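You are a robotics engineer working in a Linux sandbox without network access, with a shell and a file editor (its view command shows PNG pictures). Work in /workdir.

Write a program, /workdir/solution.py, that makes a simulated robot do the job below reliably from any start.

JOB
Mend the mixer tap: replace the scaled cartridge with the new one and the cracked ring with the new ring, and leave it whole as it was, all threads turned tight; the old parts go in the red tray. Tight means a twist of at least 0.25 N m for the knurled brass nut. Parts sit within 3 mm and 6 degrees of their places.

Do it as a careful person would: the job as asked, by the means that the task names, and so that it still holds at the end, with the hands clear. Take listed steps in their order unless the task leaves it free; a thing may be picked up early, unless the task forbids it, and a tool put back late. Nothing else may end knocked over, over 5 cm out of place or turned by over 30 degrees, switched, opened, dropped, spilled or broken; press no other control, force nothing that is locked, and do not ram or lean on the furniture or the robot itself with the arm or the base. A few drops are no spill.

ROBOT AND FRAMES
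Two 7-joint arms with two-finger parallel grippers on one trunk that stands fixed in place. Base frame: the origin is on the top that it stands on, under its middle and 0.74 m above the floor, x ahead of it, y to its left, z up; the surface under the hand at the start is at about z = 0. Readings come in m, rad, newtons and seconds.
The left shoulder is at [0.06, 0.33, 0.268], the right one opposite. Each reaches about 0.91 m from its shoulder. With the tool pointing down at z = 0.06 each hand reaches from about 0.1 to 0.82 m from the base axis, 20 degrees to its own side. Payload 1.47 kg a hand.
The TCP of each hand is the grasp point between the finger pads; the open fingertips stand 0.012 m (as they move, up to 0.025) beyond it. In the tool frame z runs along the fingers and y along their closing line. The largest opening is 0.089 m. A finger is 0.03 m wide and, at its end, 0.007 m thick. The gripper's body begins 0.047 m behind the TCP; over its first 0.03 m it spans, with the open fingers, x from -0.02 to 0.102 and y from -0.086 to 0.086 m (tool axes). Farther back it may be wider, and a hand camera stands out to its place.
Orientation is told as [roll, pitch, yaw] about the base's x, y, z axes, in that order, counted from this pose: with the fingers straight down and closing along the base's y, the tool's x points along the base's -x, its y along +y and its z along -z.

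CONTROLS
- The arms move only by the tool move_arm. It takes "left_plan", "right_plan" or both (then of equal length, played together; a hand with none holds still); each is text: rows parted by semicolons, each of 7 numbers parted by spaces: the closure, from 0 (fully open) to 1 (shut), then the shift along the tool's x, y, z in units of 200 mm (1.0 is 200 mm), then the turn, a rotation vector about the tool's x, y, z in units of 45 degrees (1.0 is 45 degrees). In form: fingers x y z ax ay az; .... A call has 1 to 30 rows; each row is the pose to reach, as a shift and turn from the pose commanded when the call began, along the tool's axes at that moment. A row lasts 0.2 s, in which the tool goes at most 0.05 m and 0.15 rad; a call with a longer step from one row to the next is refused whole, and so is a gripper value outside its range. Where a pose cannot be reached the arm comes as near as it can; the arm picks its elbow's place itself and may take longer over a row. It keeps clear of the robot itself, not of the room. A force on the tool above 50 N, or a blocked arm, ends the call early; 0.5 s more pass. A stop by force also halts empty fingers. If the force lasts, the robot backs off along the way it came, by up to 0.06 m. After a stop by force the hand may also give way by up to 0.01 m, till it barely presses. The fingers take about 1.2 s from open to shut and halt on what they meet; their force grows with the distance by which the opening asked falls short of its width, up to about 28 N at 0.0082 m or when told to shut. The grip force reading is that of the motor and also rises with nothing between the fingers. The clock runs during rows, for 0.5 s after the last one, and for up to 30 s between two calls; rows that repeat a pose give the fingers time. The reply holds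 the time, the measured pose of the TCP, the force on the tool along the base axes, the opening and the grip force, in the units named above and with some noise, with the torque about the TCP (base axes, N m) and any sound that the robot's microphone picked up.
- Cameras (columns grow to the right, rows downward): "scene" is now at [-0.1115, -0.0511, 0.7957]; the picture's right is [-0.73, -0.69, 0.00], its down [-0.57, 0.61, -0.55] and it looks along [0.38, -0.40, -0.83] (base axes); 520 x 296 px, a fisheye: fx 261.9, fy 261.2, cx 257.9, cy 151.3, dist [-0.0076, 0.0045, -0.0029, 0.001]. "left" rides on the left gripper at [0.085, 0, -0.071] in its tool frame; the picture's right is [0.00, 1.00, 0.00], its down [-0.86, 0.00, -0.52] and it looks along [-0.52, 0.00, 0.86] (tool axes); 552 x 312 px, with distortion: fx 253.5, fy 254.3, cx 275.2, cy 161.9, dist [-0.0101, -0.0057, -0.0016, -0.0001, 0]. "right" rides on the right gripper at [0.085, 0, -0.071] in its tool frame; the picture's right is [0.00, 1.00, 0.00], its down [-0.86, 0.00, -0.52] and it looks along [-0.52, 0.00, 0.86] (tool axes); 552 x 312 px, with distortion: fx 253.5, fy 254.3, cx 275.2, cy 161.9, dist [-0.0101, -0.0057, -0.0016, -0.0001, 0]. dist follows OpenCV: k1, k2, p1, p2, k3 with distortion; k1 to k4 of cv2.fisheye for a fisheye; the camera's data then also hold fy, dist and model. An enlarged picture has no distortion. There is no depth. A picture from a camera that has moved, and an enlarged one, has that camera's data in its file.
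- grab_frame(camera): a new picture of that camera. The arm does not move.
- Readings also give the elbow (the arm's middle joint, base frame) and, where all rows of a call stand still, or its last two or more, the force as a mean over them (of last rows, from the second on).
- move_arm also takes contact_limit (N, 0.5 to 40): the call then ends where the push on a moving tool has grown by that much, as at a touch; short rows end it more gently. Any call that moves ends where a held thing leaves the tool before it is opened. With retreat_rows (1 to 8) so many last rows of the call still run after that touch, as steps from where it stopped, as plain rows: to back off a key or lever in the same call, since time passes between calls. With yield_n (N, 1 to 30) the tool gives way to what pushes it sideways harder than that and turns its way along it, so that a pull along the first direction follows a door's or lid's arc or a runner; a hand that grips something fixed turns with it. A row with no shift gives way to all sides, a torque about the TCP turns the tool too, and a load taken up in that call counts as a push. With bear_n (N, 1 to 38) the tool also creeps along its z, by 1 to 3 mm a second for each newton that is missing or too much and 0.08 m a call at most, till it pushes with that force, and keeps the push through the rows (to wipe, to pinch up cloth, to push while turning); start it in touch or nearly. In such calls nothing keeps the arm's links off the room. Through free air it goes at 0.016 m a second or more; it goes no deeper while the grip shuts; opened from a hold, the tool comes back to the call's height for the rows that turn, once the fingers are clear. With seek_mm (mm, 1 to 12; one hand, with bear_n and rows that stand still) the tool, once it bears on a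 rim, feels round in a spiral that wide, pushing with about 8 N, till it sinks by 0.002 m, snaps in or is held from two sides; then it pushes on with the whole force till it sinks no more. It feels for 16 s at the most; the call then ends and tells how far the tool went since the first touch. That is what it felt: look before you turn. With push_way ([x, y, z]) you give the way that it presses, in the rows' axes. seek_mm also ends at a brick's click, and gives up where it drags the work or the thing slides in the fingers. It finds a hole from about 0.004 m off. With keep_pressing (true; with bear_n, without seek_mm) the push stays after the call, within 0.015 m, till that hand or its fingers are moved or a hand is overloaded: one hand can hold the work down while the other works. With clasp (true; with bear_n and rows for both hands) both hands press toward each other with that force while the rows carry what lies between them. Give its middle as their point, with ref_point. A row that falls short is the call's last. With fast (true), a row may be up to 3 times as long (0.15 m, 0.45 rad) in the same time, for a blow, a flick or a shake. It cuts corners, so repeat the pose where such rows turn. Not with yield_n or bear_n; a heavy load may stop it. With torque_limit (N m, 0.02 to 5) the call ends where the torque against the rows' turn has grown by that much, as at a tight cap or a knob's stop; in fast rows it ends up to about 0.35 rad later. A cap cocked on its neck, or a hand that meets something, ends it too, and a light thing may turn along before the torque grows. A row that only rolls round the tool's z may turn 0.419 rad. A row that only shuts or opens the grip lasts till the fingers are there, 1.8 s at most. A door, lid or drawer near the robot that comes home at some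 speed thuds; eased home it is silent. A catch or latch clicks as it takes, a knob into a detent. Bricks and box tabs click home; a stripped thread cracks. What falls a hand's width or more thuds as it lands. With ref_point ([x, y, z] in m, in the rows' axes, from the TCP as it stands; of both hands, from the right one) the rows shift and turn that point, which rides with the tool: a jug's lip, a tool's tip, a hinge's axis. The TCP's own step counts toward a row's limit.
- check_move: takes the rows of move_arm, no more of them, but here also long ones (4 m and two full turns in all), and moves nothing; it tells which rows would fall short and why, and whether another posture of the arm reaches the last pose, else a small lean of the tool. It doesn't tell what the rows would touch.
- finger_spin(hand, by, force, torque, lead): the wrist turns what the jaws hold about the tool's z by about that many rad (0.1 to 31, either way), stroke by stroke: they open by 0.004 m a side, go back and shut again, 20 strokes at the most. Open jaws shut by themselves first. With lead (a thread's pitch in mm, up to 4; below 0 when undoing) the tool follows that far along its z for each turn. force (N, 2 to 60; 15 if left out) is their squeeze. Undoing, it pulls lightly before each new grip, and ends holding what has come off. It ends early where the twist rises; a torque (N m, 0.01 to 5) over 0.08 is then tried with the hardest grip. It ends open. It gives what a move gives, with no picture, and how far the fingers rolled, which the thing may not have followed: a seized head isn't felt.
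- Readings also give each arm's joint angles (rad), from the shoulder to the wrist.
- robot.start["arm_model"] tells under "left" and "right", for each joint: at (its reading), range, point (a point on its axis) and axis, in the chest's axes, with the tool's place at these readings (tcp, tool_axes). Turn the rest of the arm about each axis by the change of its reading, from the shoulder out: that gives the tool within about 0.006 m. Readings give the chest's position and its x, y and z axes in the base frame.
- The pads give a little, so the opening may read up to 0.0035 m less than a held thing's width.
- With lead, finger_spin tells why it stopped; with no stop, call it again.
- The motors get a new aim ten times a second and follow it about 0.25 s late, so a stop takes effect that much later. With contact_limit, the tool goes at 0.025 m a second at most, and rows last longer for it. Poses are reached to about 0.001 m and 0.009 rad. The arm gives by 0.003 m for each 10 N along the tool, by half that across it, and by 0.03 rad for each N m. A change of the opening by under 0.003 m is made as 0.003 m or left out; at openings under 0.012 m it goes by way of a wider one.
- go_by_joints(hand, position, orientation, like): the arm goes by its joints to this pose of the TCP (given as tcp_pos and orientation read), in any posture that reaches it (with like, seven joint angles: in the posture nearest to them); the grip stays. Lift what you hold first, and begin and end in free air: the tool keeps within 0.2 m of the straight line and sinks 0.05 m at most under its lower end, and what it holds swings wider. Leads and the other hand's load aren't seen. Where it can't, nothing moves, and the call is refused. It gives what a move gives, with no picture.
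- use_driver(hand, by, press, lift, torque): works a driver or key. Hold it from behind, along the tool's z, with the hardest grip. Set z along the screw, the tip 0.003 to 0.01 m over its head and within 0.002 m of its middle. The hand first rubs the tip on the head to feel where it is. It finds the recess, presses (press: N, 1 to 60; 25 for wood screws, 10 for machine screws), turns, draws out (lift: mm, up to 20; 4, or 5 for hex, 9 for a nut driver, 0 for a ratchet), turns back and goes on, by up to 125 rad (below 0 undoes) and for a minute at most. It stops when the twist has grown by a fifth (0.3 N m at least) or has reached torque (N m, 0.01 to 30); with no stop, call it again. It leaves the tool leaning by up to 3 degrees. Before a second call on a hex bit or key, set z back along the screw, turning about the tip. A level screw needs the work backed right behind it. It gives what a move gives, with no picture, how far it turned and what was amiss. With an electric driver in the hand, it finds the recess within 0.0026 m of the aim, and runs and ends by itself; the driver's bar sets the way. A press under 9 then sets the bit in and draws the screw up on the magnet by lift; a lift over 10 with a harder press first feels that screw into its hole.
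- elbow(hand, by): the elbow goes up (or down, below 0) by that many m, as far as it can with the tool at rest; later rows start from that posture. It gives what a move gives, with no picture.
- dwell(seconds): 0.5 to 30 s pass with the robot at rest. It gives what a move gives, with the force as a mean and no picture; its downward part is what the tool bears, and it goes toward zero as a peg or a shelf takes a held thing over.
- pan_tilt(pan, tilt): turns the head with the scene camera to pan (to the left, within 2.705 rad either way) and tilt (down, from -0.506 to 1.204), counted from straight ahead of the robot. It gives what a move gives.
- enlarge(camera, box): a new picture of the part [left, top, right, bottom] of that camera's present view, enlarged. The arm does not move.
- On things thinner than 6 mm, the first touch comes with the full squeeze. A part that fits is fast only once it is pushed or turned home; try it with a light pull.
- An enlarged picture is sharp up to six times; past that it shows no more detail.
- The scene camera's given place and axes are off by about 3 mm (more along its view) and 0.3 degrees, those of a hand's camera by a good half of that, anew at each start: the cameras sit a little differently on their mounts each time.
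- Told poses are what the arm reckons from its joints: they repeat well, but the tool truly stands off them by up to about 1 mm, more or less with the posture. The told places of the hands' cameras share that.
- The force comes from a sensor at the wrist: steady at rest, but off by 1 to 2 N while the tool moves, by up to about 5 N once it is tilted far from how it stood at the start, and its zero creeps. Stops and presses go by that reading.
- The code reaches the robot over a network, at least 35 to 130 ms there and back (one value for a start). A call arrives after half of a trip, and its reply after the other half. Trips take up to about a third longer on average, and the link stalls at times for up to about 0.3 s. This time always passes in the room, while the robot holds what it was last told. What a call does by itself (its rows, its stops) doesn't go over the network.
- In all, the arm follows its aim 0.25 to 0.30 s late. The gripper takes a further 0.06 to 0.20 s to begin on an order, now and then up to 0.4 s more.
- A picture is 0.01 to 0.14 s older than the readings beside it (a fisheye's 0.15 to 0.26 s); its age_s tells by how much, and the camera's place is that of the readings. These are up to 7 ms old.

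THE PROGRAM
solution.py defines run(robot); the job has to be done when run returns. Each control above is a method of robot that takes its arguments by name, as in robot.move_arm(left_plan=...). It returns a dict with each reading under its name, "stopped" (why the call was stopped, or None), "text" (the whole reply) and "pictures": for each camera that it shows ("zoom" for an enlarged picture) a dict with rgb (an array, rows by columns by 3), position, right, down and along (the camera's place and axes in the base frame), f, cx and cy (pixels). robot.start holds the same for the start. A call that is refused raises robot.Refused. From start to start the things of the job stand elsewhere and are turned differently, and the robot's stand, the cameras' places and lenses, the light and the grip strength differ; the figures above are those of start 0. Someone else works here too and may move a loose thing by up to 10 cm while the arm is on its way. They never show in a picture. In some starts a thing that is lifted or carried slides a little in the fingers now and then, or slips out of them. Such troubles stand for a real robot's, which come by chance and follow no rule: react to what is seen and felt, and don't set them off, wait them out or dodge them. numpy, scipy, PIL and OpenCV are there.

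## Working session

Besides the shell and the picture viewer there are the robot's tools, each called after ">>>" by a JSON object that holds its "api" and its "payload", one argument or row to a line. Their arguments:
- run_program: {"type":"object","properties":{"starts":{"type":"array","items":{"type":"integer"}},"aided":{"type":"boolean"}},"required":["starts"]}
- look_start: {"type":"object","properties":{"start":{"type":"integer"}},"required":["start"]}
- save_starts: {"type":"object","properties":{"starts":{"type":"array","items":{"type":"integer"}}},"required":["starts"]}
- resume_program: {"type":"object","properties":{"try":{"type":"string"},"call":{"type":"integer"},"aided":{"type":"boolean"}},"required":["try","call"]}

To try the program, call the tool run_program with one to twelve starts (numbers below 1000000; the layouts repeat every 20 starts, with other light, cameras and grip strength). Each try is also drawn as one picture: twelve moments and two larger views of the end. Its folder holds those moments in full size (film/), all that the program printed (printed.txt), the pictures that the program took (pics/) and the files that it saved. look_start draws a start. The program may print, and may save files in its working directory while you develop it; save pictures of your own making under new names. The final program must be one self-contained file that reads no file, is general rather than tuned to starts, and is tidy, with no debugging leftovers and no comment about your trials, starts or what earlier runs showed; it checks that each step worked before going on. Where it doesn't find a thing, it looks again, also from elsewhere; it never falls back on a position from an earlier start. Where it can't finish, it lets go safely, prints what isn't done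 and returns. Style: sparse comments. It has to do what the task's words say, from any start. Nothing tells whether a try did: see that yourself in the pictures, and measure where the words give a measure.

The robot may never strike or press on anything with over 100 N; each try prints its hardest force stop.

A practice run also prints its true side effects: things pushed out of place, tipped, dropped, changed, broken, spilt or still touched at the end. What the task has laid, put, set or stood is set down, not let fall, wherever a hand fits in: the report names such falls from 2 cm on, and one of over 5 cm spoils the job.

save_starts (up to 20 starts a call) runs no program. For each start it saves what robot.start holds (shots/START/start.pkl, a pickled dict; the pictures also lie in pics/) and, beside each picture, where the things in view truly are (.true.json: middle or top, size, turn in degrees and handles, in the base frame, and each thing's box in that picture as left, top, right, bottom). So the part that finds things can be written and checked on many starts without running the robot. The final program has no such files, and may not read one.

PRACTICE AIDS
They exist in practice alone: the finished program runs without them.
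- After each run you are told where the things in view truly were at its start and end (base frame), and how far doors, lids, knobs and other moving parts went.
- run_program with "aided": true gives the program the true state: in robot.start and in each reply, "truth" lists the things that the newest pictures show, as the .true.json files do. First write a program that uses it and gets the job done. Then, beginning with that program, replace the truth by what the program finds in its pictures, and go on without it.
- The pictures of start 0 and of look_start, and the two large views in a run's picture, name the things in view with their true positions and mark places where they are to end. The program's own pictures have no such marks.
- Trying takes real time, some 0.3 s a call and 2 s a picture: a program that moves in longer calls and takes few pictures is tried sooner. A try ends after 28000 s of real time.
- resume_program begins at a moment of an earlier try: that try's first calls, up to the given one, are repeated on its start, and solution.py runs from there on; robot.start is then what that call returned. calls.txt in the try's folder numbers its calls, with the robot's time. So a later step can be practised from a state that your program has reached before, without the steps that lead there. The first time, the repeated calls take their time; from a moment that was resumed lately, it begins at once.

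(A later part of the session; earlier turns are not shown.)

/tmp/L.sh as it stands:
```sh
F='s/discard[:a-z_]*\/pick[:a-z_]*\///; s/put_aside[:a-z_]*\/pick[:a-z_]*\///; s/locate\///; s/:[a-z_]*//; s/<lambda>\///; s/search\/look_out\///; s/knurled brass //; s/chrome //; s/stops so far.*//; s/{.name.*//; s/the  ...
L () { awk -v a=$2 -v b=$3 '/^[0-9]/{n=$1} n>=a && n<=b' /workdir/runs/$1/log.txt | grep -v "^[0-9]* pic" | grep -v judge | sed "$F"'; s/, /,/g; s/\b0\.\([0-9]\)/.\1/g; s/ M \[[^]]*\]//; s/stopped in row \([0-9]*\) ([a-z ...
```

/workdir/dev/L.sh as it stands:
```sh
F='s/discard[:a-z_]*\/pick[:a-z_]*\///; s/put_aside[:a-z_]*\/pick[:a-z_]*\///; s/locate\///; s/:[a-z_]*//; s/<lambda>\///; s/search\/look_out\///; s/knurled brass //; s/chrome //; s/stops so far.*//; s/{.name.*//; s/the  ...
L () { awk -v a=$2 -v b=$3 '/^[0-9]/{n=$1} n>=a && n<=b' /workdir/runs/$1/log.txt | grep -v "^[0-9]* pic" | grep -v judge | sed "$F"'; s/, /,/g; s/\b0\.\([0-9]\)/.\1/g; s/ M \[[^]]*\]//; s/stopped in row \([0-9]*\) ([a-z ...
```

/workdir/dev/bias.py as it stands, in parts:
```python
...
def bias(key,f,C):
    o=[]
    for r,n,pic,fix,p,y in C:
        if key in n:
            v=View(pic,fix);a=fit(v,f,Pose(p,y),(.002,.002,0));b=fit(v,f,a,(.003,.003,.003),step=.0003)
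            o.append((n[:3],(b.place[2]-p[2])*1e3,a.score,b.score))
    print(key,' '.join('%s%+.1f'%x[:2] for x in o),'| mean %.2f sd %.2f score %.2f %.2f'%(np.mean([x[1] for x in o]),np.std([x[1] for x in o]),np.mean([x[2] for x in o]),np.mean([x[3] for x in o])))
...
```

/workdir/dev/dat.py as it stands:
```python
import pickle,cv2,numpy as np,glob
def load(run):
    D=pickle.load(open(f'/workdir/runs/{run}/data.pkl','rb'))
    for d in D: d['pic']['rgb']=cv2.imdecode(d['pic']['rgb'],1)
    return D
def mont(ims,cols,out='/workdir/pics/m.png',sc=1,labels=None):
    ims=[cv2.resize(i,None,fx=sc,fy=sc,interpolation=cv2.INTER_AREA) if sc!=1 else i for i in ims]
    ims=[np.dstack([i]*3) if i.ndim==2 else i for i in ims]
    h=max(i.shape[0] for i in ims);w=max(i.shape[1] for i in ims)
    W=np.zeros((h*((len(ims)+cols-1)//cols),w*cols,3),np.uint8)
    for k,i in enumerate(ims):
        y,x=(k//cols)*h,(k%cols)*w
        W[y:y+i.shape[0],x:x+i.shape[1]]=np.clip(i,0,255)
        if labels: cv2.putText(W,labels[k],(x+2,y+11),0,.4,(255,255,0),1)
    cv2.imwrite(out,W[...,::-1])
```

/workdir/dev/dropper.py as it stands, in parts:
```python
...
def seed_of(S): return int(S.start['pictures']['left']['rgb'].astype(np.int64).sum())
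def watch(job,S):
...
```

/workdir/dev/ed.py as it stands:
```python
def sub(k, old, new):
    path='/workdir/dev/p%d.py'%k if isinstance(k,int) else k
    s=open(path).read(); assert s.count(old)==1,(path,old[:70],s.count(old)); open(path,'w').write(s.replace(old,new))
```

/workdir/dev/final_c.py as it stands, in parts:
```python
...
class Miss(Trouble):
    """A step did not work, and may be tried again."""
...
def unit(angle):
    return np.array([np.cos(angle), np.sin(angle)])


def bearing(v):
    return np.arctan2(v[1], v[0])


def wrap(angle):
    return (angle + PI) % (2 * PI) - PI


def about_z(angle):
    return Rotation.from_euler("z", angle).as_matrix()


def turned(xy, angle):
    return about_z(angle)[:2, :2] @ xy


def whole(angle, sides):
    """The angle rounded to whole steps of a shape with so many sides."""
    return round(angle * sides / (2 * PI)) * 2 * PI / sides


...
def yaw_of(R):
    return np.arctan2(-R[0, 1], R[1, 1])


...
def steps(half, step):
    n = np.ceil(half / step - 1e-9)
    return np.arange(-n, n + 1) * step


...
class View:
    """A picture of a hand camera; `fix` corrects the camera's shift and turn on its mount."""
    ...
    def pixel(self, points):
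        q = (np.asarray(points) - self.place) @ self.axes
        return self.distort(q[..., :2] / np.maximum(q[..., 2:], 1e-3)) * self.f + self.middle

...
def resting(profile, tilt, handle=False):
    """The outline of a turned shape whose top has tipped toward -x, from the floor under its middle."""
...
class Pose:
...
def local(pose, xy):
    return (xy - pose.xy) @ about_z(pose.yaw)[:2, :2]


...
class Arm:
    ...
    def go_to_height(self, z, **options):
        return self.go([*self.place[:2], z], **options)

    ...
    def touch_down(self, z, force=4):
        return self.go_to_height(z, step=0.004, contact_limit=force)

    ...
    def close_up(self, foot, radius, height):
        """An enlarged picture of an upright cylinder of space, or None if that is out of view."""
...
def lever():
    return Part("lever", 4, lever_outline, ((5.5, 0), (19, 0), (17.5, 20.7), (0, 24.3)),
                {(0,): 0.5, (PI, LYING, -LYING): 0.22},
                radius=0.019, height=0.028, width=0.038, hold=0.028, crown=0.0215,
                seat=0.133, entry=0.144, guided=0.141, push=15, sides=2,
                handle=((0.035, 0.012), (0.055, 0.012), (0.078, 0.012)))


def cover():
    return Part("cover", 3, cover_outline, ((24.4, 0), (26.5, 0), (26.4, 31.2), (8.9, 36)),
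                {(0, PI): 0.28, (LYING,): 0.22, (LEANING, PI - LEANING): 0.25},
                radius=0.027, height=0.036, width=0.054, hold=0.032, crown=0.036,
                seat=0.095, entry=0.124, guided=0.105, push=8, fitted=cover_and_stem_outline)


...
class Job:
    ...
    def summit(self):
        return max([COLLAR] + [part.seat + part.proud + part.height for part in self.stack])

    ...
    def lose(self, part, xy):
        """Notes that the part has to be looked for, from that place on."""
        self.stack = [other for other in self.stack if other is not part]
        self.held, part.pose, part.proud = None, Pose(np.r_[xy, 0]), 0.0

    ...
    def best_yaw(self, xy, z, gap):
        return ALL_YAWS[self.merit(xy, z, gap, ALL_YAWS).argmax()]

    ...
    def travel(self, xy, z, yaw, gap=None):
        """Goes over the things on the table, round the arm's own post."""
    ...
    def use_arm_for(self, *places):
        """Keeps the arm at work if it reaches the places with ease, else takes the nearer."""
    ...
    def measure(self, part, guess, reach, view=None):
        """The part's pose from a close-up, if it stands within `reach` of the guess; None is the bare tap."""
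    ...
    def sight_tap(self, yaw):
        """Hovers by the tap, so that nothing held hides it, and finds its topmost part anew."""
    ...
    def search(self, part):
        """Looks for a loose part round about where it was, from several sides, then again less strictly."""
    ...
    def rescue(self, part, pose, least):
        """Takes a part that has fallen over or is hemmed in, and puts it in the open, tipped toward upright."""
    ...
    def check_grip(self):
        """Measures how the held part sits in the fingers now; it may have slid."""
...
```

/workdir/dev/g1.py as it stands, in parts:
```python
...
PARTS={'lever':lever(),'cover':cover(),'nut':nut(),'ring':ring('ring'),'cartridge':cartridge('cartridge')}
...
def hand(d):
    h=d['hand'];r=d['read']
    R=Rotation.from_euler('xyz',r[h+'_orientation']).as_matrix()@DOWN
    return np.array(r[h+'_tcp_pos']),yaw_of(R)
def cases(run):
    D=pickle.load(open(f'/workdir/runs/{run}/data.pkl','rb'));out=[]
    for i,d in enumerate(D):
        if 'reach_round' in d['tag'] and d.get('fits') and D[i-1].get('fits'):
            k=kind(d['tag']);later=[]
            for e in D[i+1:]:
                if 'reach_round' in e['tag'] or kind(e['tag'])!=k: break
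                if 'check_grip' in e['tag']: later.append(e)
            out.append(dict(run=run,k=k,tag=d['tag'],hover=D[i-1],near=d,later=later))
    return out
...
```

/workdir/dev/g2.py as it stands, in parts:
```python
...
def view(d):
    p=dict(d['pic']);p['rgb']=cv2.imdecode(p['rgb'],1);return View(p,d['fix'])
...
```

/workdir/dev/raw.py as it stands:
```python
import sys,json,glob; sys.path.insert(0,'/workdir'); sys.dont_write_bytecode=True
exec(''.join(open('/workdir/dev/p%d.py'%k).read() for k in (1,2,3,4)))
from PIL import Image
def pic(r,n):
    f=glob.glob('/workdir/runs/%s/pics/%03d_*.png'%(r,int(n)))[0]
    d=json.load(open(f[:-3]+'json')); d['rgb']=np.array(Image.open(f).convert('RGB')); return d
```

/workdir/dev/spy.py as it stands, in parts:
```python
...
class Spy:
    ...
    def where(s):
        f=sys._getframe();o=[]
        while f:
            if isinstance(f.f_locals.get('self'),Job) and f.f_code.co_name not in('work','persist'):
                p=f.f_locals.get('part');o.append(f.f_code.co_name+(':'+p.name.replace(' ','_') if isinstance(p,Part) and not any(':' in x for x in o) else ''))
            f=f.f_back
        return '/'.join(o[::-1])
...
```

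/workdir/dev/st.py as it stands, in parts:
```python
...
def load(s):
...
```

```bash
cd /workdir && cat > dev/g5.py <<'EOF'
exec(open('/workdir/dev/g2.py').read().split("def one")[0])
def one(c):
    if not c['tag'].startswith('fit_on/pick') or not c['later']: return None
    k=c['k'];part=PARTS[k];h=c['hover']['fits'][0];t,y=hand(c['near']);F=about_z(y)
    g=Pose(h[1],h[2]);v=view(c['near']);out=[]
    if k!='lever': g=fit(view(c['hover']),part.outline,g,(.003,.003,0))
    a=Pose(*c['near']['fits'][0][1:3])
    b=fit(v,part.outline,Pose(g.place,a.yaw),(.003,.003,.003),step=.0003);bias=(b.place-g.place)@F
    turn=whole(a.yaw-y,4) if part.sides==4 else a.yaw-y
    for j,e in enumerate(c['later'][:2]):
        t2,y2=hand(e);F2=about_z(y2);vc=view(e)
        gg=Pose(t2+F2@((g.place-t)@F*[1,0,1]+bias),turn+y2)
        p=fit(vc,part.outline,gg,(.002,.002,0));q=fit(vc,part.outline,gg,(.002,.002,.002));w=fit(vc,part.outline,Pose(gg.place-[0,0,.006],gg.yaw),(.004,.004,.012))
        n={'lever':'chrome lever','cover':'chrome cover','nut':'knurled brass nut'}.get(k,'new '+k)
        if n not in e['truth']: continue
        sl=e['truth'][n]['centre'][2]-part.height/2-(gg.place[2]-bias[2])
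        out.append((c['run'],k,j,sl*1e3,*[((x.place-gg.place)@F2*1e3,x.score) for x in (p,q,w)]))
    return out
if __name__=='__main__':
    C=pickle.load(open('/tmp/grip.pkl','rb'));cv2.setNumThreads(1)
    with Pool(2) as p: O=sum([o for o in p.map(one,C,8) if o],[])
    pickle.dump(O,open('/tmp/g5.pkl','wb'))
    def st(x): x=np.array(x);return '%+.2f±%.2f[%+.1f,%+.1f]'%(x.mean(),x.std(),x.min(),x.max())
    for k in PARTS:
        S=[o for o in O if o[1]==k and o[2]==0]
        for name,rule in (('old',lambda p,q,w: w if abs(w[0][2])>1.2 and w[1]>1.1*p[1] else p),('1.1',lambda p,q,w: w if w[1]>1.1*p[1] else p),('1.03',lambda p,q,w: w if w[1]>1.03*p[1] else p),('free',lambda p,q,w: w if w[1]>1.1*q[1] else q)):
            r=[rule(*o[4:]) for o in S]
            print(k,len(S),name,'x',st([x[0][0] for x in r]),'y',st([x[0][1] for x in r]),'z err',st([x[0][2]-o[3] for x,o in zip(r,S)]))
EOF
OMP_NUM_THREADS=1 python3 dev/g5.py
```

```text
/workdir/dev/g5.py:23: RuntimeWarning: Mean of empty slice.
  def st(x): x=np.array(x);return '%+.2f±%.2f[%+.1f,%+.1f]'%(x.mean(),x.std(),x.min(),x.max())
numpy/_core/_methods.py:144: RuntimeWarning: invalid value encountered in scalar divide
  ret = ret.dtype.type(ret / rcount)
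numpy/_core/_methods.py:222: RuntimeWarning: Degrees of freedom <= 0 for slice
  ret = _var(a, axis=axis, dtype=dtype, out=out, ddof=ddof,
numpy/_core/_methods.py:180: RuntimeWarning: invalid value encountered in divide
  arrmean = um.true_divide(arrmean, div, out=arrmean,
numpy/_core/_methods.py:214: RuntimeWarning: invalid value encountered in scalar divide
  ret = ret.dtype.type(ret / rcount)
Traceback (most recent call last):
  File "/workdir/dev/g5.py", line 28, in <module>
    print(k,len(S),name,'x',st([x[0][0] for x in r]),'y',st([x[0][1] for x in r]),'z err',st([x[0][2]-o[3] for x,o in zip(r,S)]))
                            ~~^^^^^^^^^^^^^^^^^^^^^^
  File "/workdir/dev/g5.py", line 23, in st
    def st(x): x=np.array(x);return '%+.2f±%.2f[%+.1f,%+.1f]'%(x.mean(),x.std(),x.min(),x.max())
                                                                                ~~~~~^^
ValueError: zero-size array to reduction operation minimum which has no identity
```

```bash
cd /workdir && grep " pic " runs/051_start260912/log.txt | tail -12 | cut -c1-80; sed -i "s/if 'reach_round' in e\['tag'\] or kind(e\['tag'\])!=k: break/if 'reach_round' in e['tag']: break/" dev/g1.py && python3 dev/g1.py >/dev/null && OMP_NUM_THREADS=1 python3 dev/g5.py 2>&1 | tail -22
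```

```text
274 pic 63 fit_on/screw_on/<genexpr>/tighten/measure:nut zoom
288 pic 64 fit_on/pick/measure:cover zoom
291 pic 65 fit_on/pick/reach_round:cover zoom
296 pic 66 fit_on/offer/sight_tap/measure:nut zoom
297 pic 67 fit_on/offer/check_grip:cover zoom
301 pic 68 fit_on/offer/check_grip:cover zoom
315 pic 69 fit_on:lever/sight_plate left
318 pic 70 fit_on/pick/measure:lever zoom
323 pic 71 fit_on/pick/reach_round:lever zoom
328 pic 72 fit_on/offer/sight_tap/measure:cover zoom
329 pic 73 fit_on/offer/check_grip:lever zoom
345 pic 74 sight_tap/measure:lever zoom
lever 12 old x -0.16±0.39[-1.1,+0.3] y -0.07±0.29[-0.8,+0.3] z err +0.04±0.27[-0.4,+0.5]
lever 12 1.1 x -0.16±0.39[-1.1,+0.3] y -0.07±0.29[-0.8,+0.3] z err +0.04±0.27[-0.4,+0.5]
lever 12 1.03 x -0.14±0.27[-0.5,+0.3] y -0.07±0.29[-0.8,+0.3] z err +0.03±0.30[-0.4,+0.5]
lever 12 free x -0.26±0.23[-0.6,+0.1] y -0.08±0.28[-0.8,+0.3] z err +0.19±0.35[-0.4,+0.9]
cover 50 old x -0.10±0.37[-1.0,+0.6] y -0.09±0.32[-0.8,+0.5] z err +0.14±0.42[-1.0,+1.0]
cover 50 1.1 x -0.08±0.34[-1.0,+0.6] y -0.09±0.31[-0.9,+0.5] z err +0.11±0.35[-0.7,+0.8]
cover 50 1.03 x -0.05±0.28[-0.6,+0.6] y -0.08±0.32[-0.9,+0.5] z err +0.07±0.33[-0.7,+0.6]
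cover 50 free x -0.04±0.28[-0.8,+0.6] y -0.08±0.31[-0.9,+0.5] z err +0.06±0.33[-0.7,+0.7]
nut 51 old x -0.20±0.43[-1.5,+0.7] y +0.02±0.29[-0.7,+0.6] z err +0.08±0.47[-0.9,+1.2]
nut 51 1.1 x -0.27±0.54[-1.9,+0.7] y +0.01±0.28[-0.7,+0.6] z err +0.13±0.50[-0.9,+1.7]
nut 51 1.03 x -0.21±0.55[-1.9,+0.7] y +0.01±0.28[-0.7,+0.6] z err +0.07±0.51[-0.9,+1.7]
nut 51 free x -0.16±0.55[-1.9,+0.7] y +0.02±0.28[-0.7,+0.6] z err +0.03±0.51[-0.9,+1.7]
ring 48 old x -0.01±0.42[-1.2,+1.1] y -0.03±0.32[-1.0,+0.8] z err -0.03±0.34[-0.9,+0.8]
ring 48 1.1 x -0.03±0.40[-1.2,+1.1] y -0.03±0.32[-1.0,+0.8] z err -0.01±0.35[-0.9,+0.8]
ring 48 1.03 x -0.05±0.34[-1.2,+0.7] y -0.03±0.31[-1.0,+0.8] z err +0.01±0.43[-0.9,+1.5]
ring 48 free x -0.06±0.35[-1.1,+0.7] y -0.03±0.32[-1.0,+0.8] z err +0.02±0.43[-0.7,+1.5]
cartridge 50 old x +0.04±0.47[-2.1,+0.9] y -0.03±0.30[-1.0,+0.6] z err -0.00±0.52[-1.4,+2.4]
cartridge 50 1.1 x +0.04±0.47[-2.1,+0.9] y -0.03±0.30[-1.0,+0.6] z err -0.00±0.52[-1.4,+2.4]
cartridge 50 1.03 x +0.09±0.48[-1.0,+1.2] y -0.03±0.29[-1.0,+0.6] z err -0.08±0.50[-1.7,+0.8]
cartridge 50 free x +0.08±0.56[-1.0,+1.2] y -0.04±0.30[-0.9,+0.6] z err -0.09±0.58[-1.7,+1.0]
```

```bash
cd /workdir && cat > dev/sk.py <<'EOF'
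import sys,glob,re,collections
C=collections.defaultdict(collections.Counter)
for pat in sys.argv[1:]:
  for f in sorted(glob.glob('/workdir/runs/%s*/log.txt'%pat)):
    cur=None
    def done():
        if cur and cur[1]:
            C[cur[0]]['n']+=1;C[cur[0]]['seek']+=cur[2]>0
            if cur[3]>1: print(f.split('/')[-2],cur)
    for l in open(f):
        m=re.search(r' pic \d+ fit_on/pick/reach_round:(\w+)',l)
        if m: done();cur=[m[1],0,0,0]
        elif cur and 'fit_on/offer' in l:
            cur[1]=1;cur[2]+='seek_mm' in l;cur[3]+='contact_limit' in l
    done()
for k,c in C.items(): print(k,dict(c))
EOF
python3 dev/sk.py 017 019 026 037 038 051
cat > /tmp/e.py <<'EOF'
import sys; sys.path.insert(0,'/workdir/dev')
from ed import sub
sub(4,'''        pose = self.measure(part, pose, 0.003, view) or part.proud and pose
        if pose:
            frame = about_z(yaw_of(arm.axes))
            turn = whole(pose.yaw - yaw, 4) if part.sides == 4 else wrap(pose.yaw - yaw_of(arm.axes))
            self.grip = Pose((pose.place - arm.tcp) @ frame * [1, 0, 1], turn)
            free = pose if part in self.stack else fit(view, part.outline, pose, (0.003, 0.003, 0.003), step=0.0003)
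            self.bias = (free.place - pose.place) @ frame
        return bool(pose)
''','''        near = self.measure(part, pose, 0.003, view) or part.proud and pose
        if near:
            frame = about_z(yaw_of(arm.axes))
            turn = whole(near.yaw - yaw, 4) if part.sides == 4 else wrap(near.yaw - yaw_of(arm.axes))
            self.grip = Pose((pose.place - arm.tcp) @ frame * [1, 0, 1], turn)
            # This near, the camera is less true than from above; its error is kept for check_grip.
            if part not in self.stack:
                near = fit(view, part.outline, Pose(pose.place, near.yaw), (0.003, 0.003, 0.003), step=0.0003)
            self.bias = (near.place - pose.place) @ frame
        return bool(near)
''')
sub(4,'''        guess = Pose(arm.tcp + about_z(yaw) @ grip.place, yaw + grip.yaw)
''','''        guess = Pose(arm.tcp + about_z(yaw) @ (grip.place + self.bias), yaw + grip.yaw)
''')
sub(4,'''        slid.place = slid.place - about_z(yaw) @ self.bias
        if abs(slid.place[2] - guess.place[2]) > 0.0012 and slid.score > 1.1 * pose.score:
            pose = slid
        if pose.score > 0.12:
            self.grip = Pose((pose.place - arm.tcp) @ about_z(yaw), wrap(pose.yaw - yaw))
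''','''        if slid.score > pose.score * (1 + 30 * abs(slid.place[2] - guess.place[2])):
            pose = slid
        if pose.score > 0.12:
            shift = (pose.place - guess.place) @ about_z(yaw)
            self.grip = Pose(grip.place + shift * np.minimum(1, np.abs(shift) / 0.002), wrap(pose.yaw - yaw))
''')
EOF
python3 /tmp/e.py; python3 - <<'EOF'
import pickle,numpy as np
O=pickle.load(open('/tmp/g5.pkl','rb'))
def st(x): x=np.array(x);return '%+.2f±%.2f[%+.1f,%+.1f]'%(x.mean(),x.std(),x.min(),x.max())
for j in (0,1):
  for k in ('lever','cover','nut','ring','cartridge'):
    S=[o for o in O if o[1]==k and o[2]==j]
    if not S: continue
    r=[(w if w[1]>p[1]*(1+.03*abs(w[0][2])) else p)[0] for *_,p,q,w in S];r=[x*np.minimum(1,abs(x)/2) for x in r]
    print(j,k,len(S),'x',st([x[0] for x in r]),'z err',st([x[2]-o[3] for x,o in zip(r,S)]))
EOF
```

```text
new_cartridge {'n': 49, 'seek': 7}
new_ring {'n': 47, 'seek': 16}
nut {'n': 52, 'seek': 0}
cover {'n': 48, 'seek': 26}
lever {'n': 49, 'seek': 7}
0 lever 12 x -0.04±0.06[-0.1,+0.1] z err +0.05±0.27[-0.4,+0.6]
0 cover 50 x -0.01±0.07[-0.3,+0.2] z err +0.12±0.36[-0.8,+0.7]
0 nut 51 x -0.12±0.34[-1.8,+0.3] z err +0.09±0.45[-0.9,+1.2]
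0 ring 48 x -0.02±0.12[-0.7,+0.2] z err -0.02±0.34[-0.9,+1.0]
0 cartridge 50 x +0.06±0.23[-0.5,+0.7] z err -0.09±0.43[-1.4,+0.8]
1 lever 5 x -0.04±0.07[-0.2,+0.0] z err +0.28±0.36[-0.4,+0.6]
1 cover 27 x +0.01±0.08[-0.1,+0.2] z err -0.14±0.43[-1.3,+0.4]
1 ring 17 x -0.15±0.39[-1.2,+0.5] z err +0.06±0.81[-2.1,+0.9]
1 cartridge 7 x -0.26±0.57[-1.6,+0.0] z err +0.22±0.97[-0.5,+2.6]
```

```bash
cd /workdir && cat dev/t10.py; cat > dev/c2.py <<'EOF'
exec(open('/workdir/dev/raw.py').read())
sys.path.insert(0,'/workdir/dev')
from dat import load,mont
D=[d for d in load('048_start1') if d['n']>355 and ('sight_tap/measure' in d['tag'] or 'sight_plate' in d['tag'])][:8]
part=cover();ims=[]
for d in D:
    v=View(d['pic'],d['fix']);tap=np.array(d['truth']['knurled brass nut']['centre'][:2]);c=np.array(d['truth']['chrome cover']['centre'])
    best=max((fit(v,resting(part.profile,t),Pose(np.r_[c[:2],.1],bearing(tap-c[:2]),tilt=t),(.004,.004,.004),.3,step=.001) for t in (.6,.7,.8)),key=lambda p:p.score)
    print(d['n'],d['cam'],np.round((best.xy-tap)*1e3,1),'r%.1f z%.1f'%(np.linalg.norm(best.xy-tap)*1e3,best.place[2]*1e3),'yaw',round(np.degrees(wrap(best.yaw-bearing(tap-best.xy)))),best.tilt,'%.2f'%best.score,np.round((c[:2]-tap)*1e3))
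    o=resting(part.profile,best.tilt)(1000*(v.place-best.place)@about_z(best.yaw));im=d['pic']['rgb'].copy()
    for u in v.pixel(o[:,:3]@about_z(best.yaw).T+best.place): cv2.circle(im,(int(u[0]),int(u[1])),1,(0,255,0),-1)
    ims.append(im)
mont(ims[:6],3,sc=.75)
EOF
python3 dev/c2.py
```

```text
def tweak(job,S):
    watch(job,S)
    survey=job.survey
    def s2():
        job.spot_lever=lambda *a: Pose(np.array([0.202,0.115,0.133]),np.radians(-74),1)
        survey(); del job.spot_lever
        job.lose(job.lever,job.tap.xy)
        job.steps=job.steps[:3]
    job.survey=s2
    old=S.note
    def note(*a):
        old(*a)
        if S.n>220: raise RuntimeError('cap')
    S.note=note
357 zoom [  6.4 -14.2] r15.6 z99.7 yaw 0 0.7 0.36 [  7. -14.]
359 zoom [  6.3 -14.2] r15.6 z99.7 yaw 1 0.7 0.35 [  7. -14.]
361 left [  4.6 -13.5] r14.3 z96.1 yaw 6 0.7 0.37 [  7. -14.]
364 zoom [  6.3 -13.2] r14.6 z98.7 yaw -1 0.7 0.42 [  7. -14.]
377 zoom [  5.7 -14.6] r15.7 z99.4 yaw 2 0.7 0.35 [  6. -15.]
379 zoom [  5.9 -14.6] r15.7 z99.8 yaw 2 0.7 0.34 [  6. -15.]
381 left [  3.7 -13.8] r14.3 z95.3 yaw 8 0.7 0.37 [  6. -15.]
384 zoom [  5.8 -13.3] r14.5 z98.8 yaw 0 0.7 0.41 [  6. -15.]
```

View /workdir/pics/m.png

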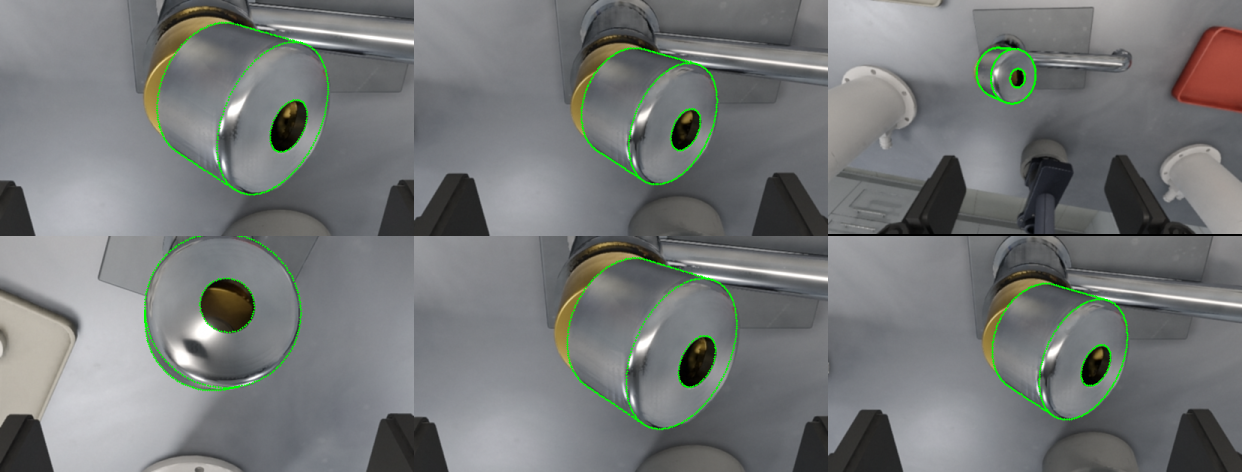

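```bash
cd /workdir && cat > /tmp/e.py <<'EOF'
import sys; sys.path.insert(0,'/workdir/dev')
from ed import sub
sub(4,'LYING, LEANING = PI / 2, 0.4','LYING, LEANING, HANGING = PI / 2, 0.4, 0.7')
sub(4,'''    for pitch, k in product((-SLANT, 0.0, SLANT), range(12)):
''','''    for pitch, k in product((-SLANT, 0.0, SLANT), (0, 6) if pose.tilt == HANGING else range(12)):
''')
sub(4,'''    # ---- handling
''','''    def unhook_cover(self):
        """Looks whether the cover hangs askew on the stem, and if so takes it to the table."""
        part, foot = self.cover, np.r_[self.tap.xy, self.cover.seat + 0.0045]
        self.travel(self.tap.xy, 0.22, self.best_yaw(self.tap.xy, 0.22, FULL_GAP), FULL_GAP)
        pose = fit(self.arm.close_up(foot, 0.055, 0.065), resting(part.profile, HANGING),
                   Pose(foot, tilt=HANGING), (0.02, 0.02, 0), PI, step=0.0015)
        if pose.score > 0.22 and np.linalg.norm(local(pose, self.tap.xy) - [0.015, 0]) < 0.006:
            self.lose(part, pose.xy)
            self.rescue(part, pose, -0.012)
            raise Miss("the cover hung askew")

    # ---- handling
''')
sub(4,'''        self.use_arm_for(place.xy, *then)
''','''        self.use_arm_for(place.xy, *then)
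        if part is self.cover and part.proud > 0.012:
            self.unhook_cover()
''')
sub(4,'''        for _ in range(2):
            self.sight_tap(self.tap.yaw - self.grip.yaw)
            self.check_grip()
            yaw = self.tap.yaw - self.grip.yaw
            xy, hang = self.tap.xy - turned(self.grip.xy, yaw), -self.grip.place[2]
            self.travel(xy, arm.place[2], yaw)
            arm.aim([*xy, max(part.entry, self.summit()) + 0.005 + hang], yaw)
            arm.touch_down(part.seat + hang - 0.001)
            if self.foot()[2] > part.guided:
                self.check_grip()
            stuck = np.inf
            while part.guided < self.foot()[2] < stuck - 0.002:
                stuck = self.foot()[2]
                arm.go(rest=1, bear_n=9, seek_mm=3)
            if self.foot()[2] <= part.guided:
                self.table.tap = Pose(np.r_[self.foot()[:2], 0], self.tap.yaw)
                return
        raise Miss(f"the {part.name} does not go in")
''','''        self.sight_tap(self.tap.yaw - self.grip.yaw)
        self.check_grip()
        yaw = self.tap.yaw - self.grip.yaw
        xy, hang = self.tap.xy - turned(self.grip.xy, yaw), -self.grip.place[2]
        self.travel(xy, arm.place[2], yaw)
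        arm.aim([*xy, max(part.entry, self.summit()) + 0.005 + hang], yaw)
        arm.touch_down(part.seat + hang - 0.001)
        if self.foot()[2] > part.guided:
            self.check_grip()
        stuck = np.inf
        while part.guided < self.foot()[2] < stuck - 0.002:
            stuck = self.foot()[2]
            arm.go(rest=1, bear_n=9, seek_mm=3)
        if self.foot()[2] > part.guided:
            raise Miss(f"the {part.name} does not go in")
        self.table.tap = Pose(np.r_[self.foot()[:2], 0], self.tap.yaw)
''')
EOF
python3 /tmp/e.py
cat > dev/t11.py <<'EOF'
def tweak(job,S):
    watch(job,S)
    survey=job.survey
    def s2():
        for a in job.arms: a.go_to_height(.3)
        job.spot_lever=lambda *a: Pose(np.array([0.2428,0.1475,0.133]),np.radians(-72),1)
        survey(); del job.spot_lever
        job.stack=[job.new_cartridge,job.new_ring,job.nut]
        job.lever.pose=Pose(np.array([.380,.155,0]),np.radians(-60),1)
        job.lose(job.cover,job.tap.xy)
        a=job.arms[0];a.calibrated=True;a.fix=np.array([.4,.4,-1.6,.7,1,.5])/1e3
        job.steps=job.steps[-2:]
    job.survey=s2
    old=S.note
    def note(*a):
        old(*a)
        if S.n>220: raise RuntimeError('cap')
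    S.note=note
EOF
dev/mk dev/dropper.py dev/t11.py
```

```text
(no output)
```

>>> {"api": "resume_program", "payload": {
  "try": "050_start260912",
  "call": 340,
  "aided": true
}}

```text
start 260912: the program ran to its end; ended at 822 s after 140 calls; force stops 0; side effects: none; picture: runs/053_start260912/film.png
truly, at the start (base frame, m): mixer tap body middle [0.265, 0.087, 0.054], turned -73.0 degrees; new cartridge middle [0.351, 0.38, 0.037], turned -97.0 degrees; new ring middle [0.344, 0.311, 0.008], turned -97.0 degrees; chrome cover middle [0.246, 0.146, 0.113], turned -73.0 degrees; chrome lever middle [0.257, 0.113, 0.147], turned -73.0 degrees; scrap tray top [0.371, -0.178, 0.004], turned -70.0 degrees; leaflet middle [0.57, 0.155, 0.133], turned -87.0 degrees; red tray middle [0.371, -0.178, 0.013], turned -70.0 degrees; parts tray middle [0.348, 0.345, 0.006], turned -97.0 degrees
truly, at the end (base frame, m): mixer tap body middle [0.265, 0.084, 0.054], turned -73.0 degrees; new cartridge middle [0.246, 0.142, 0.111], turned -73.0 degrees; chrome cover middle [0.247, 0.143, 0.113], turned -75.0 degrees; chrome lever middle [0.258, 0.109, 0.147], turned -73.0 degrees; scaled cartridge middle [0.358, -0.136, 0.037], turned -90.0 degrees; cracked ring middle [0.37, -0.185, 0.008], turned -104.0 degrees; scrap tray top [0.371, -0.178, 0.004], turned -70.0 degrees
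36 Miss the fingers did not get the cover
    seize 42 turn0 0.0 False gap0.07 True
58 Miss the cover hung askew
76   found cover in 18: rel[-360  106] y0 t0 s0.63 | true rel[-360  107] y-3 t0 z0
finished
real 237 sim 821.5 calls 138
```

```bash
cd /workdir && . dev/L.sh; L 053_start260912 10 60 130 | grep -v "travel l" | head -70
```

```text
11 626.2 survey r [.2393,-.2202,.4295] [.005,.548,-3.138] F [.5,.3,.7] g .0889 0
13 630.4 fit_on/locate/use_arm_for/withdraw r [.3007,-.5207,.4194] [.002,-.003,3.142] F [.2,-.2,.3] g .0889 0
15 634.4 fit_on/feel_for l [.2425,.1471,.216] [.002,.004,3.138] F [-.1,.3,.0] g .0264 0
16 637.1 fit_on/feel_for l cl [.2425,.1475,.1827] [.003,.004,3.138] F [-.4,.5,1.0] g .0264 0 CONTACT11
17 637.9 fit_on/feel_for l [.2423,.1469,.2028] [.003,.005,3.138] F [-.2,.5,-.5] g .0264 0
 fit cover_and_stem_outline (242.8 147.5 121.7 y-72.0 s0.00) -> (251.2 142.3 121.7 y-72.0 s0.03)
 fit cover_and_stem_outline (242.8 147.5 121.7 y-72.0 s0.00) -> (256.5 127.2 121.7 y-72.0 s0.08)
 fit plate_outline (242.8 147.5 .0 y-72.0 s0.00) -> (244.3 136.6 .0 y-71.3 s0.19)
 fit plate_outline (242.8 147.5 .0 y-72.0 s0.00) -> (244.3 136.6 .0 y-71.4 s0.19)
 fit cover_and_stem_outline (244.3 136.6 121.7 y-71.3 s0.00) -> (246.3 126.3 121.7 y-71.3 s0.04)
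33 663.4 fit_on/reach_round l cl [.2443,.1367,.1535] [-.004,-.002,-3.089] F [-.3,.5,-.1] g .0759 0
 fit cover_and_stem_outline (244.3 136.6 121.7 y-71.3 s0.00) -> (242.3 135.0 121.7 y-71.3 s0.03)
35 665.7 fit_on/put_aside/pick l [.2474,.1322,.1655] [.019,.007,-3.087] F [-5.1,-1.3,22.7] g .0396 26
 TRUTH mixer tap body [.265,.083,.054] -73.0 0 [.0,.107]
 TRUTH new cartridge [.246,.142,.111] -73.0 0 [.078,.144]
 TRUTH new ring [.247,.143,.116] -179.0 0 [.112,.12]
 TRUTH nut [.247,.143,.111] 61.0 0 [.098,.124]
 TRUTH cover [.252,.127,.131] -60.0 42 [.097,.165]
36 668.9 fit_on/put_aside/pick l [.2483,.1328,.1709] [.016,.007,-3.08] F [-.1,.3,-.2] g .0763 0
 TRUTH cover [.251,.127,.131] -64.0 41 [.097,.165]
 RAISE Miss the fingers did not get the cover fit_on/put_aside/pick
38 671.9 fit_on/feel_for l [.2426,.1378,.2089] [-.009,.002,-3.091] F [.1,.1,.0] g .0264 0
39 674.7 fit_on/feel_for l cl [.2433,.1367,.1766] [-.007,.002,-3.091] F [.3,.2,.7] g .0264 0 CONTACT11
40 675.5 fit_on/feel_for l [.2425,.1375,.1967] [-.007,.002,-3.089] F [-.2,.2,-.1] g .0264 0
46 685.4 fit_on/unhook_cover/rescue/<genexpr>/seize l [.2487,.1272,.2599] [-.002,-.002,1.831] F [-.3,.3,.3] g .0739 0
47 691.5 fit_on/unhook_cover/rescue/<genexpr>/seize l cl [.2498,.1267,.1255] [-.002,-.002,1.831] F [.2,.1,-.3] g .0739 0
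48 693.6 fit_on/unhook_cover/rescue/<genexpr>/seize l [.2507,.1269,.1263] [-.005,-.002,1.831] F [3.2,1.8,.0] g .0528 28
49 695.7 fit_on/unhook_cover/rescue l [.2494,.1273,.26] [-.004,-.002,1.831] F [.0,.1,-.2] g .0528 28
 TRUTH cover [.25,.127,.266] -65.0 41 [.232,.299]
50 696.7 fit_on/unhook_cover/rescue l [.2494,.1273,.2598] [-.004,-.002,1.831] F [.0,.4,-.1] g .0528 27
 TRUTH cover [.26,.505,.264] 9.0 41 [.231,.297]
 TRUTH cover [.26,.505,.266] 10.0 41 [.232,.299]
54 705.0 fit_on/unhook_cover/rescue l [.2592,.5038,.1197] [-.003,-.001,3.14] F [.2,.2,-.1] g .0528 27
 TRUTH cover [.259,.505,.125] 10.0 41 [.092,.159]
55 710.7 fit_on/unhook_cover/rescue l cl [.2597,.5042,.0252] [-.003,-.001,3.14] F [-.3,.4,.2] g .0528 27 CONTACT26
 TRUTH cover [.26,.505,.031] 10.0 41 [-.002,.065]
56 711.9 fit_on/unhook_cover/rescue l [.2597,.5042,.0252] [-.003,-.001,3.14] F [.0,.2,.0] g .0737 0
 TRUTH cover [.23,.512,.018] -3.0 0 [.0,.036]
57 714.9 fit_on/unhook_cover/rescue l [.2598,.5038,.2608] [-.003,-.001,3.14] F [.0,.1,-.1] g .0737 0
58 715.9 fit_on/unhook_cover/rescue l [.2599,.5039,.2604] [-.003,-.003,3.14] F [.2,.1,.2] g .0737 0
 RAISE Miss the cover hung askew fit_on/unhook_cover
```

```bash
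cd /workdir && cat > dev/c3.py <<'EOF'
exec(open('/workdir/dev/raw.py').read())
sys.path.insert(0,'/workdir/dev')
from dat import load
import time
part=cover()
def go(d):
    v=View(d['pic'],d['fix']);c=np.array(d['truth']['chrome cover']['centre']);tap=np.array(d['truth'].get('knurled brass nut',d['truth']['chrome cover'])['centre'][:2])
    t=time.time();p=fit(v,resting(part.profile,.7),Pose(np.r_[tap,.0995],tilt=.7),(.028,.028,0),PI,step=.0015)
    return '%.2f/%.0fmm/%.0fs'%(p.score,np.linalg.norm(p.xy-c[:2])*1e3,time.time()-t)
print([go(d) for d in load('053_start260912') if 'unhook' in d['tag']])
print([go(d) for d in [d for d in load('048_start1') if d['n']>355 and 'sight_tap/measure' in d['tag']][:9]])
print([go([d for d in load('037_start%d'%k) if 'sight_tap/measure:cover' in d['tag']][0]) for k in range(46,58)])
EOF
python3 dev/c3.py
```

```text
['0.29/2mm/5s', '0.31/2mm/5s']
['0.36/1mm/5s', '0.35/1mm/5s', '0.39/1mm/4s', '0.34/0mm/4s', '0.34/0mm/4s', '0.39/1mm/4s', '0.34/1mm/4s', '0.34/1mm/4s', '0.39/1mm/4s']
['0.17/11mm/4s', '0.17/11mm/4s', '0.20/11mm/4s', '0.22/11mm/4s', '0.18/8mm/4s', '0.20/11mm/4s', '0.19/11mm/4s', '0.21/11mm/4s', '0.20/10mm/4s', '0.17/11mm/4s', '0.13/11mm/4s', '0.16/12mm/4s']
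```

```bash
cd /workdir && cat > /tmp/e.py <<'EOF'
import sys; sys.path.insert(0,'/workdir/dev')
from ed import sub
sub(4,'''(0.02, 0.02, 0), PI, step=0.0015)
        if pose.score > 0.22 and np.linalg.norm(local(pose, self.tap.xy) - [0.015, 0]) < 0.006:
''','''(0.028, 0.028, 0), PI, step=0.0015)
        if pose.score > 0.24:
''')
EOF
python3 /tmp/e.py
cat > dev/t12.py <<'EOF'
def tweak(job,S):
    watch(job,S)
    rng=np.random.default_rng(seed_of(S));done=set();check=job.check_grip
    if rng.random()<MIS:
        print('mis-aimed')
        def c2():
            check()
            if 'offer' in S.where() and job.held.name not in done:
                done.add(job.held.name);e=np.r_[rng.uniform(.004,.006)*unit(rng.uniform(0,2*PI)),0]
                S.log('      MISAIM',job.held.name,np.round(e@about_z(job.arm.yaw)*1e3,1))
                job.table.tap=Pose(job.tap.place+e,job.tap.yaw)
        job.check_grip=c2
    old=S.note
    def note(*a):
        old(*a)
        if S.n>750: raise RuntimeError('cap')
    S.note=note
MIS=.5
EOF
dev/mk dev/dropper.py dev/t12.py
```

```text
(no output)
```

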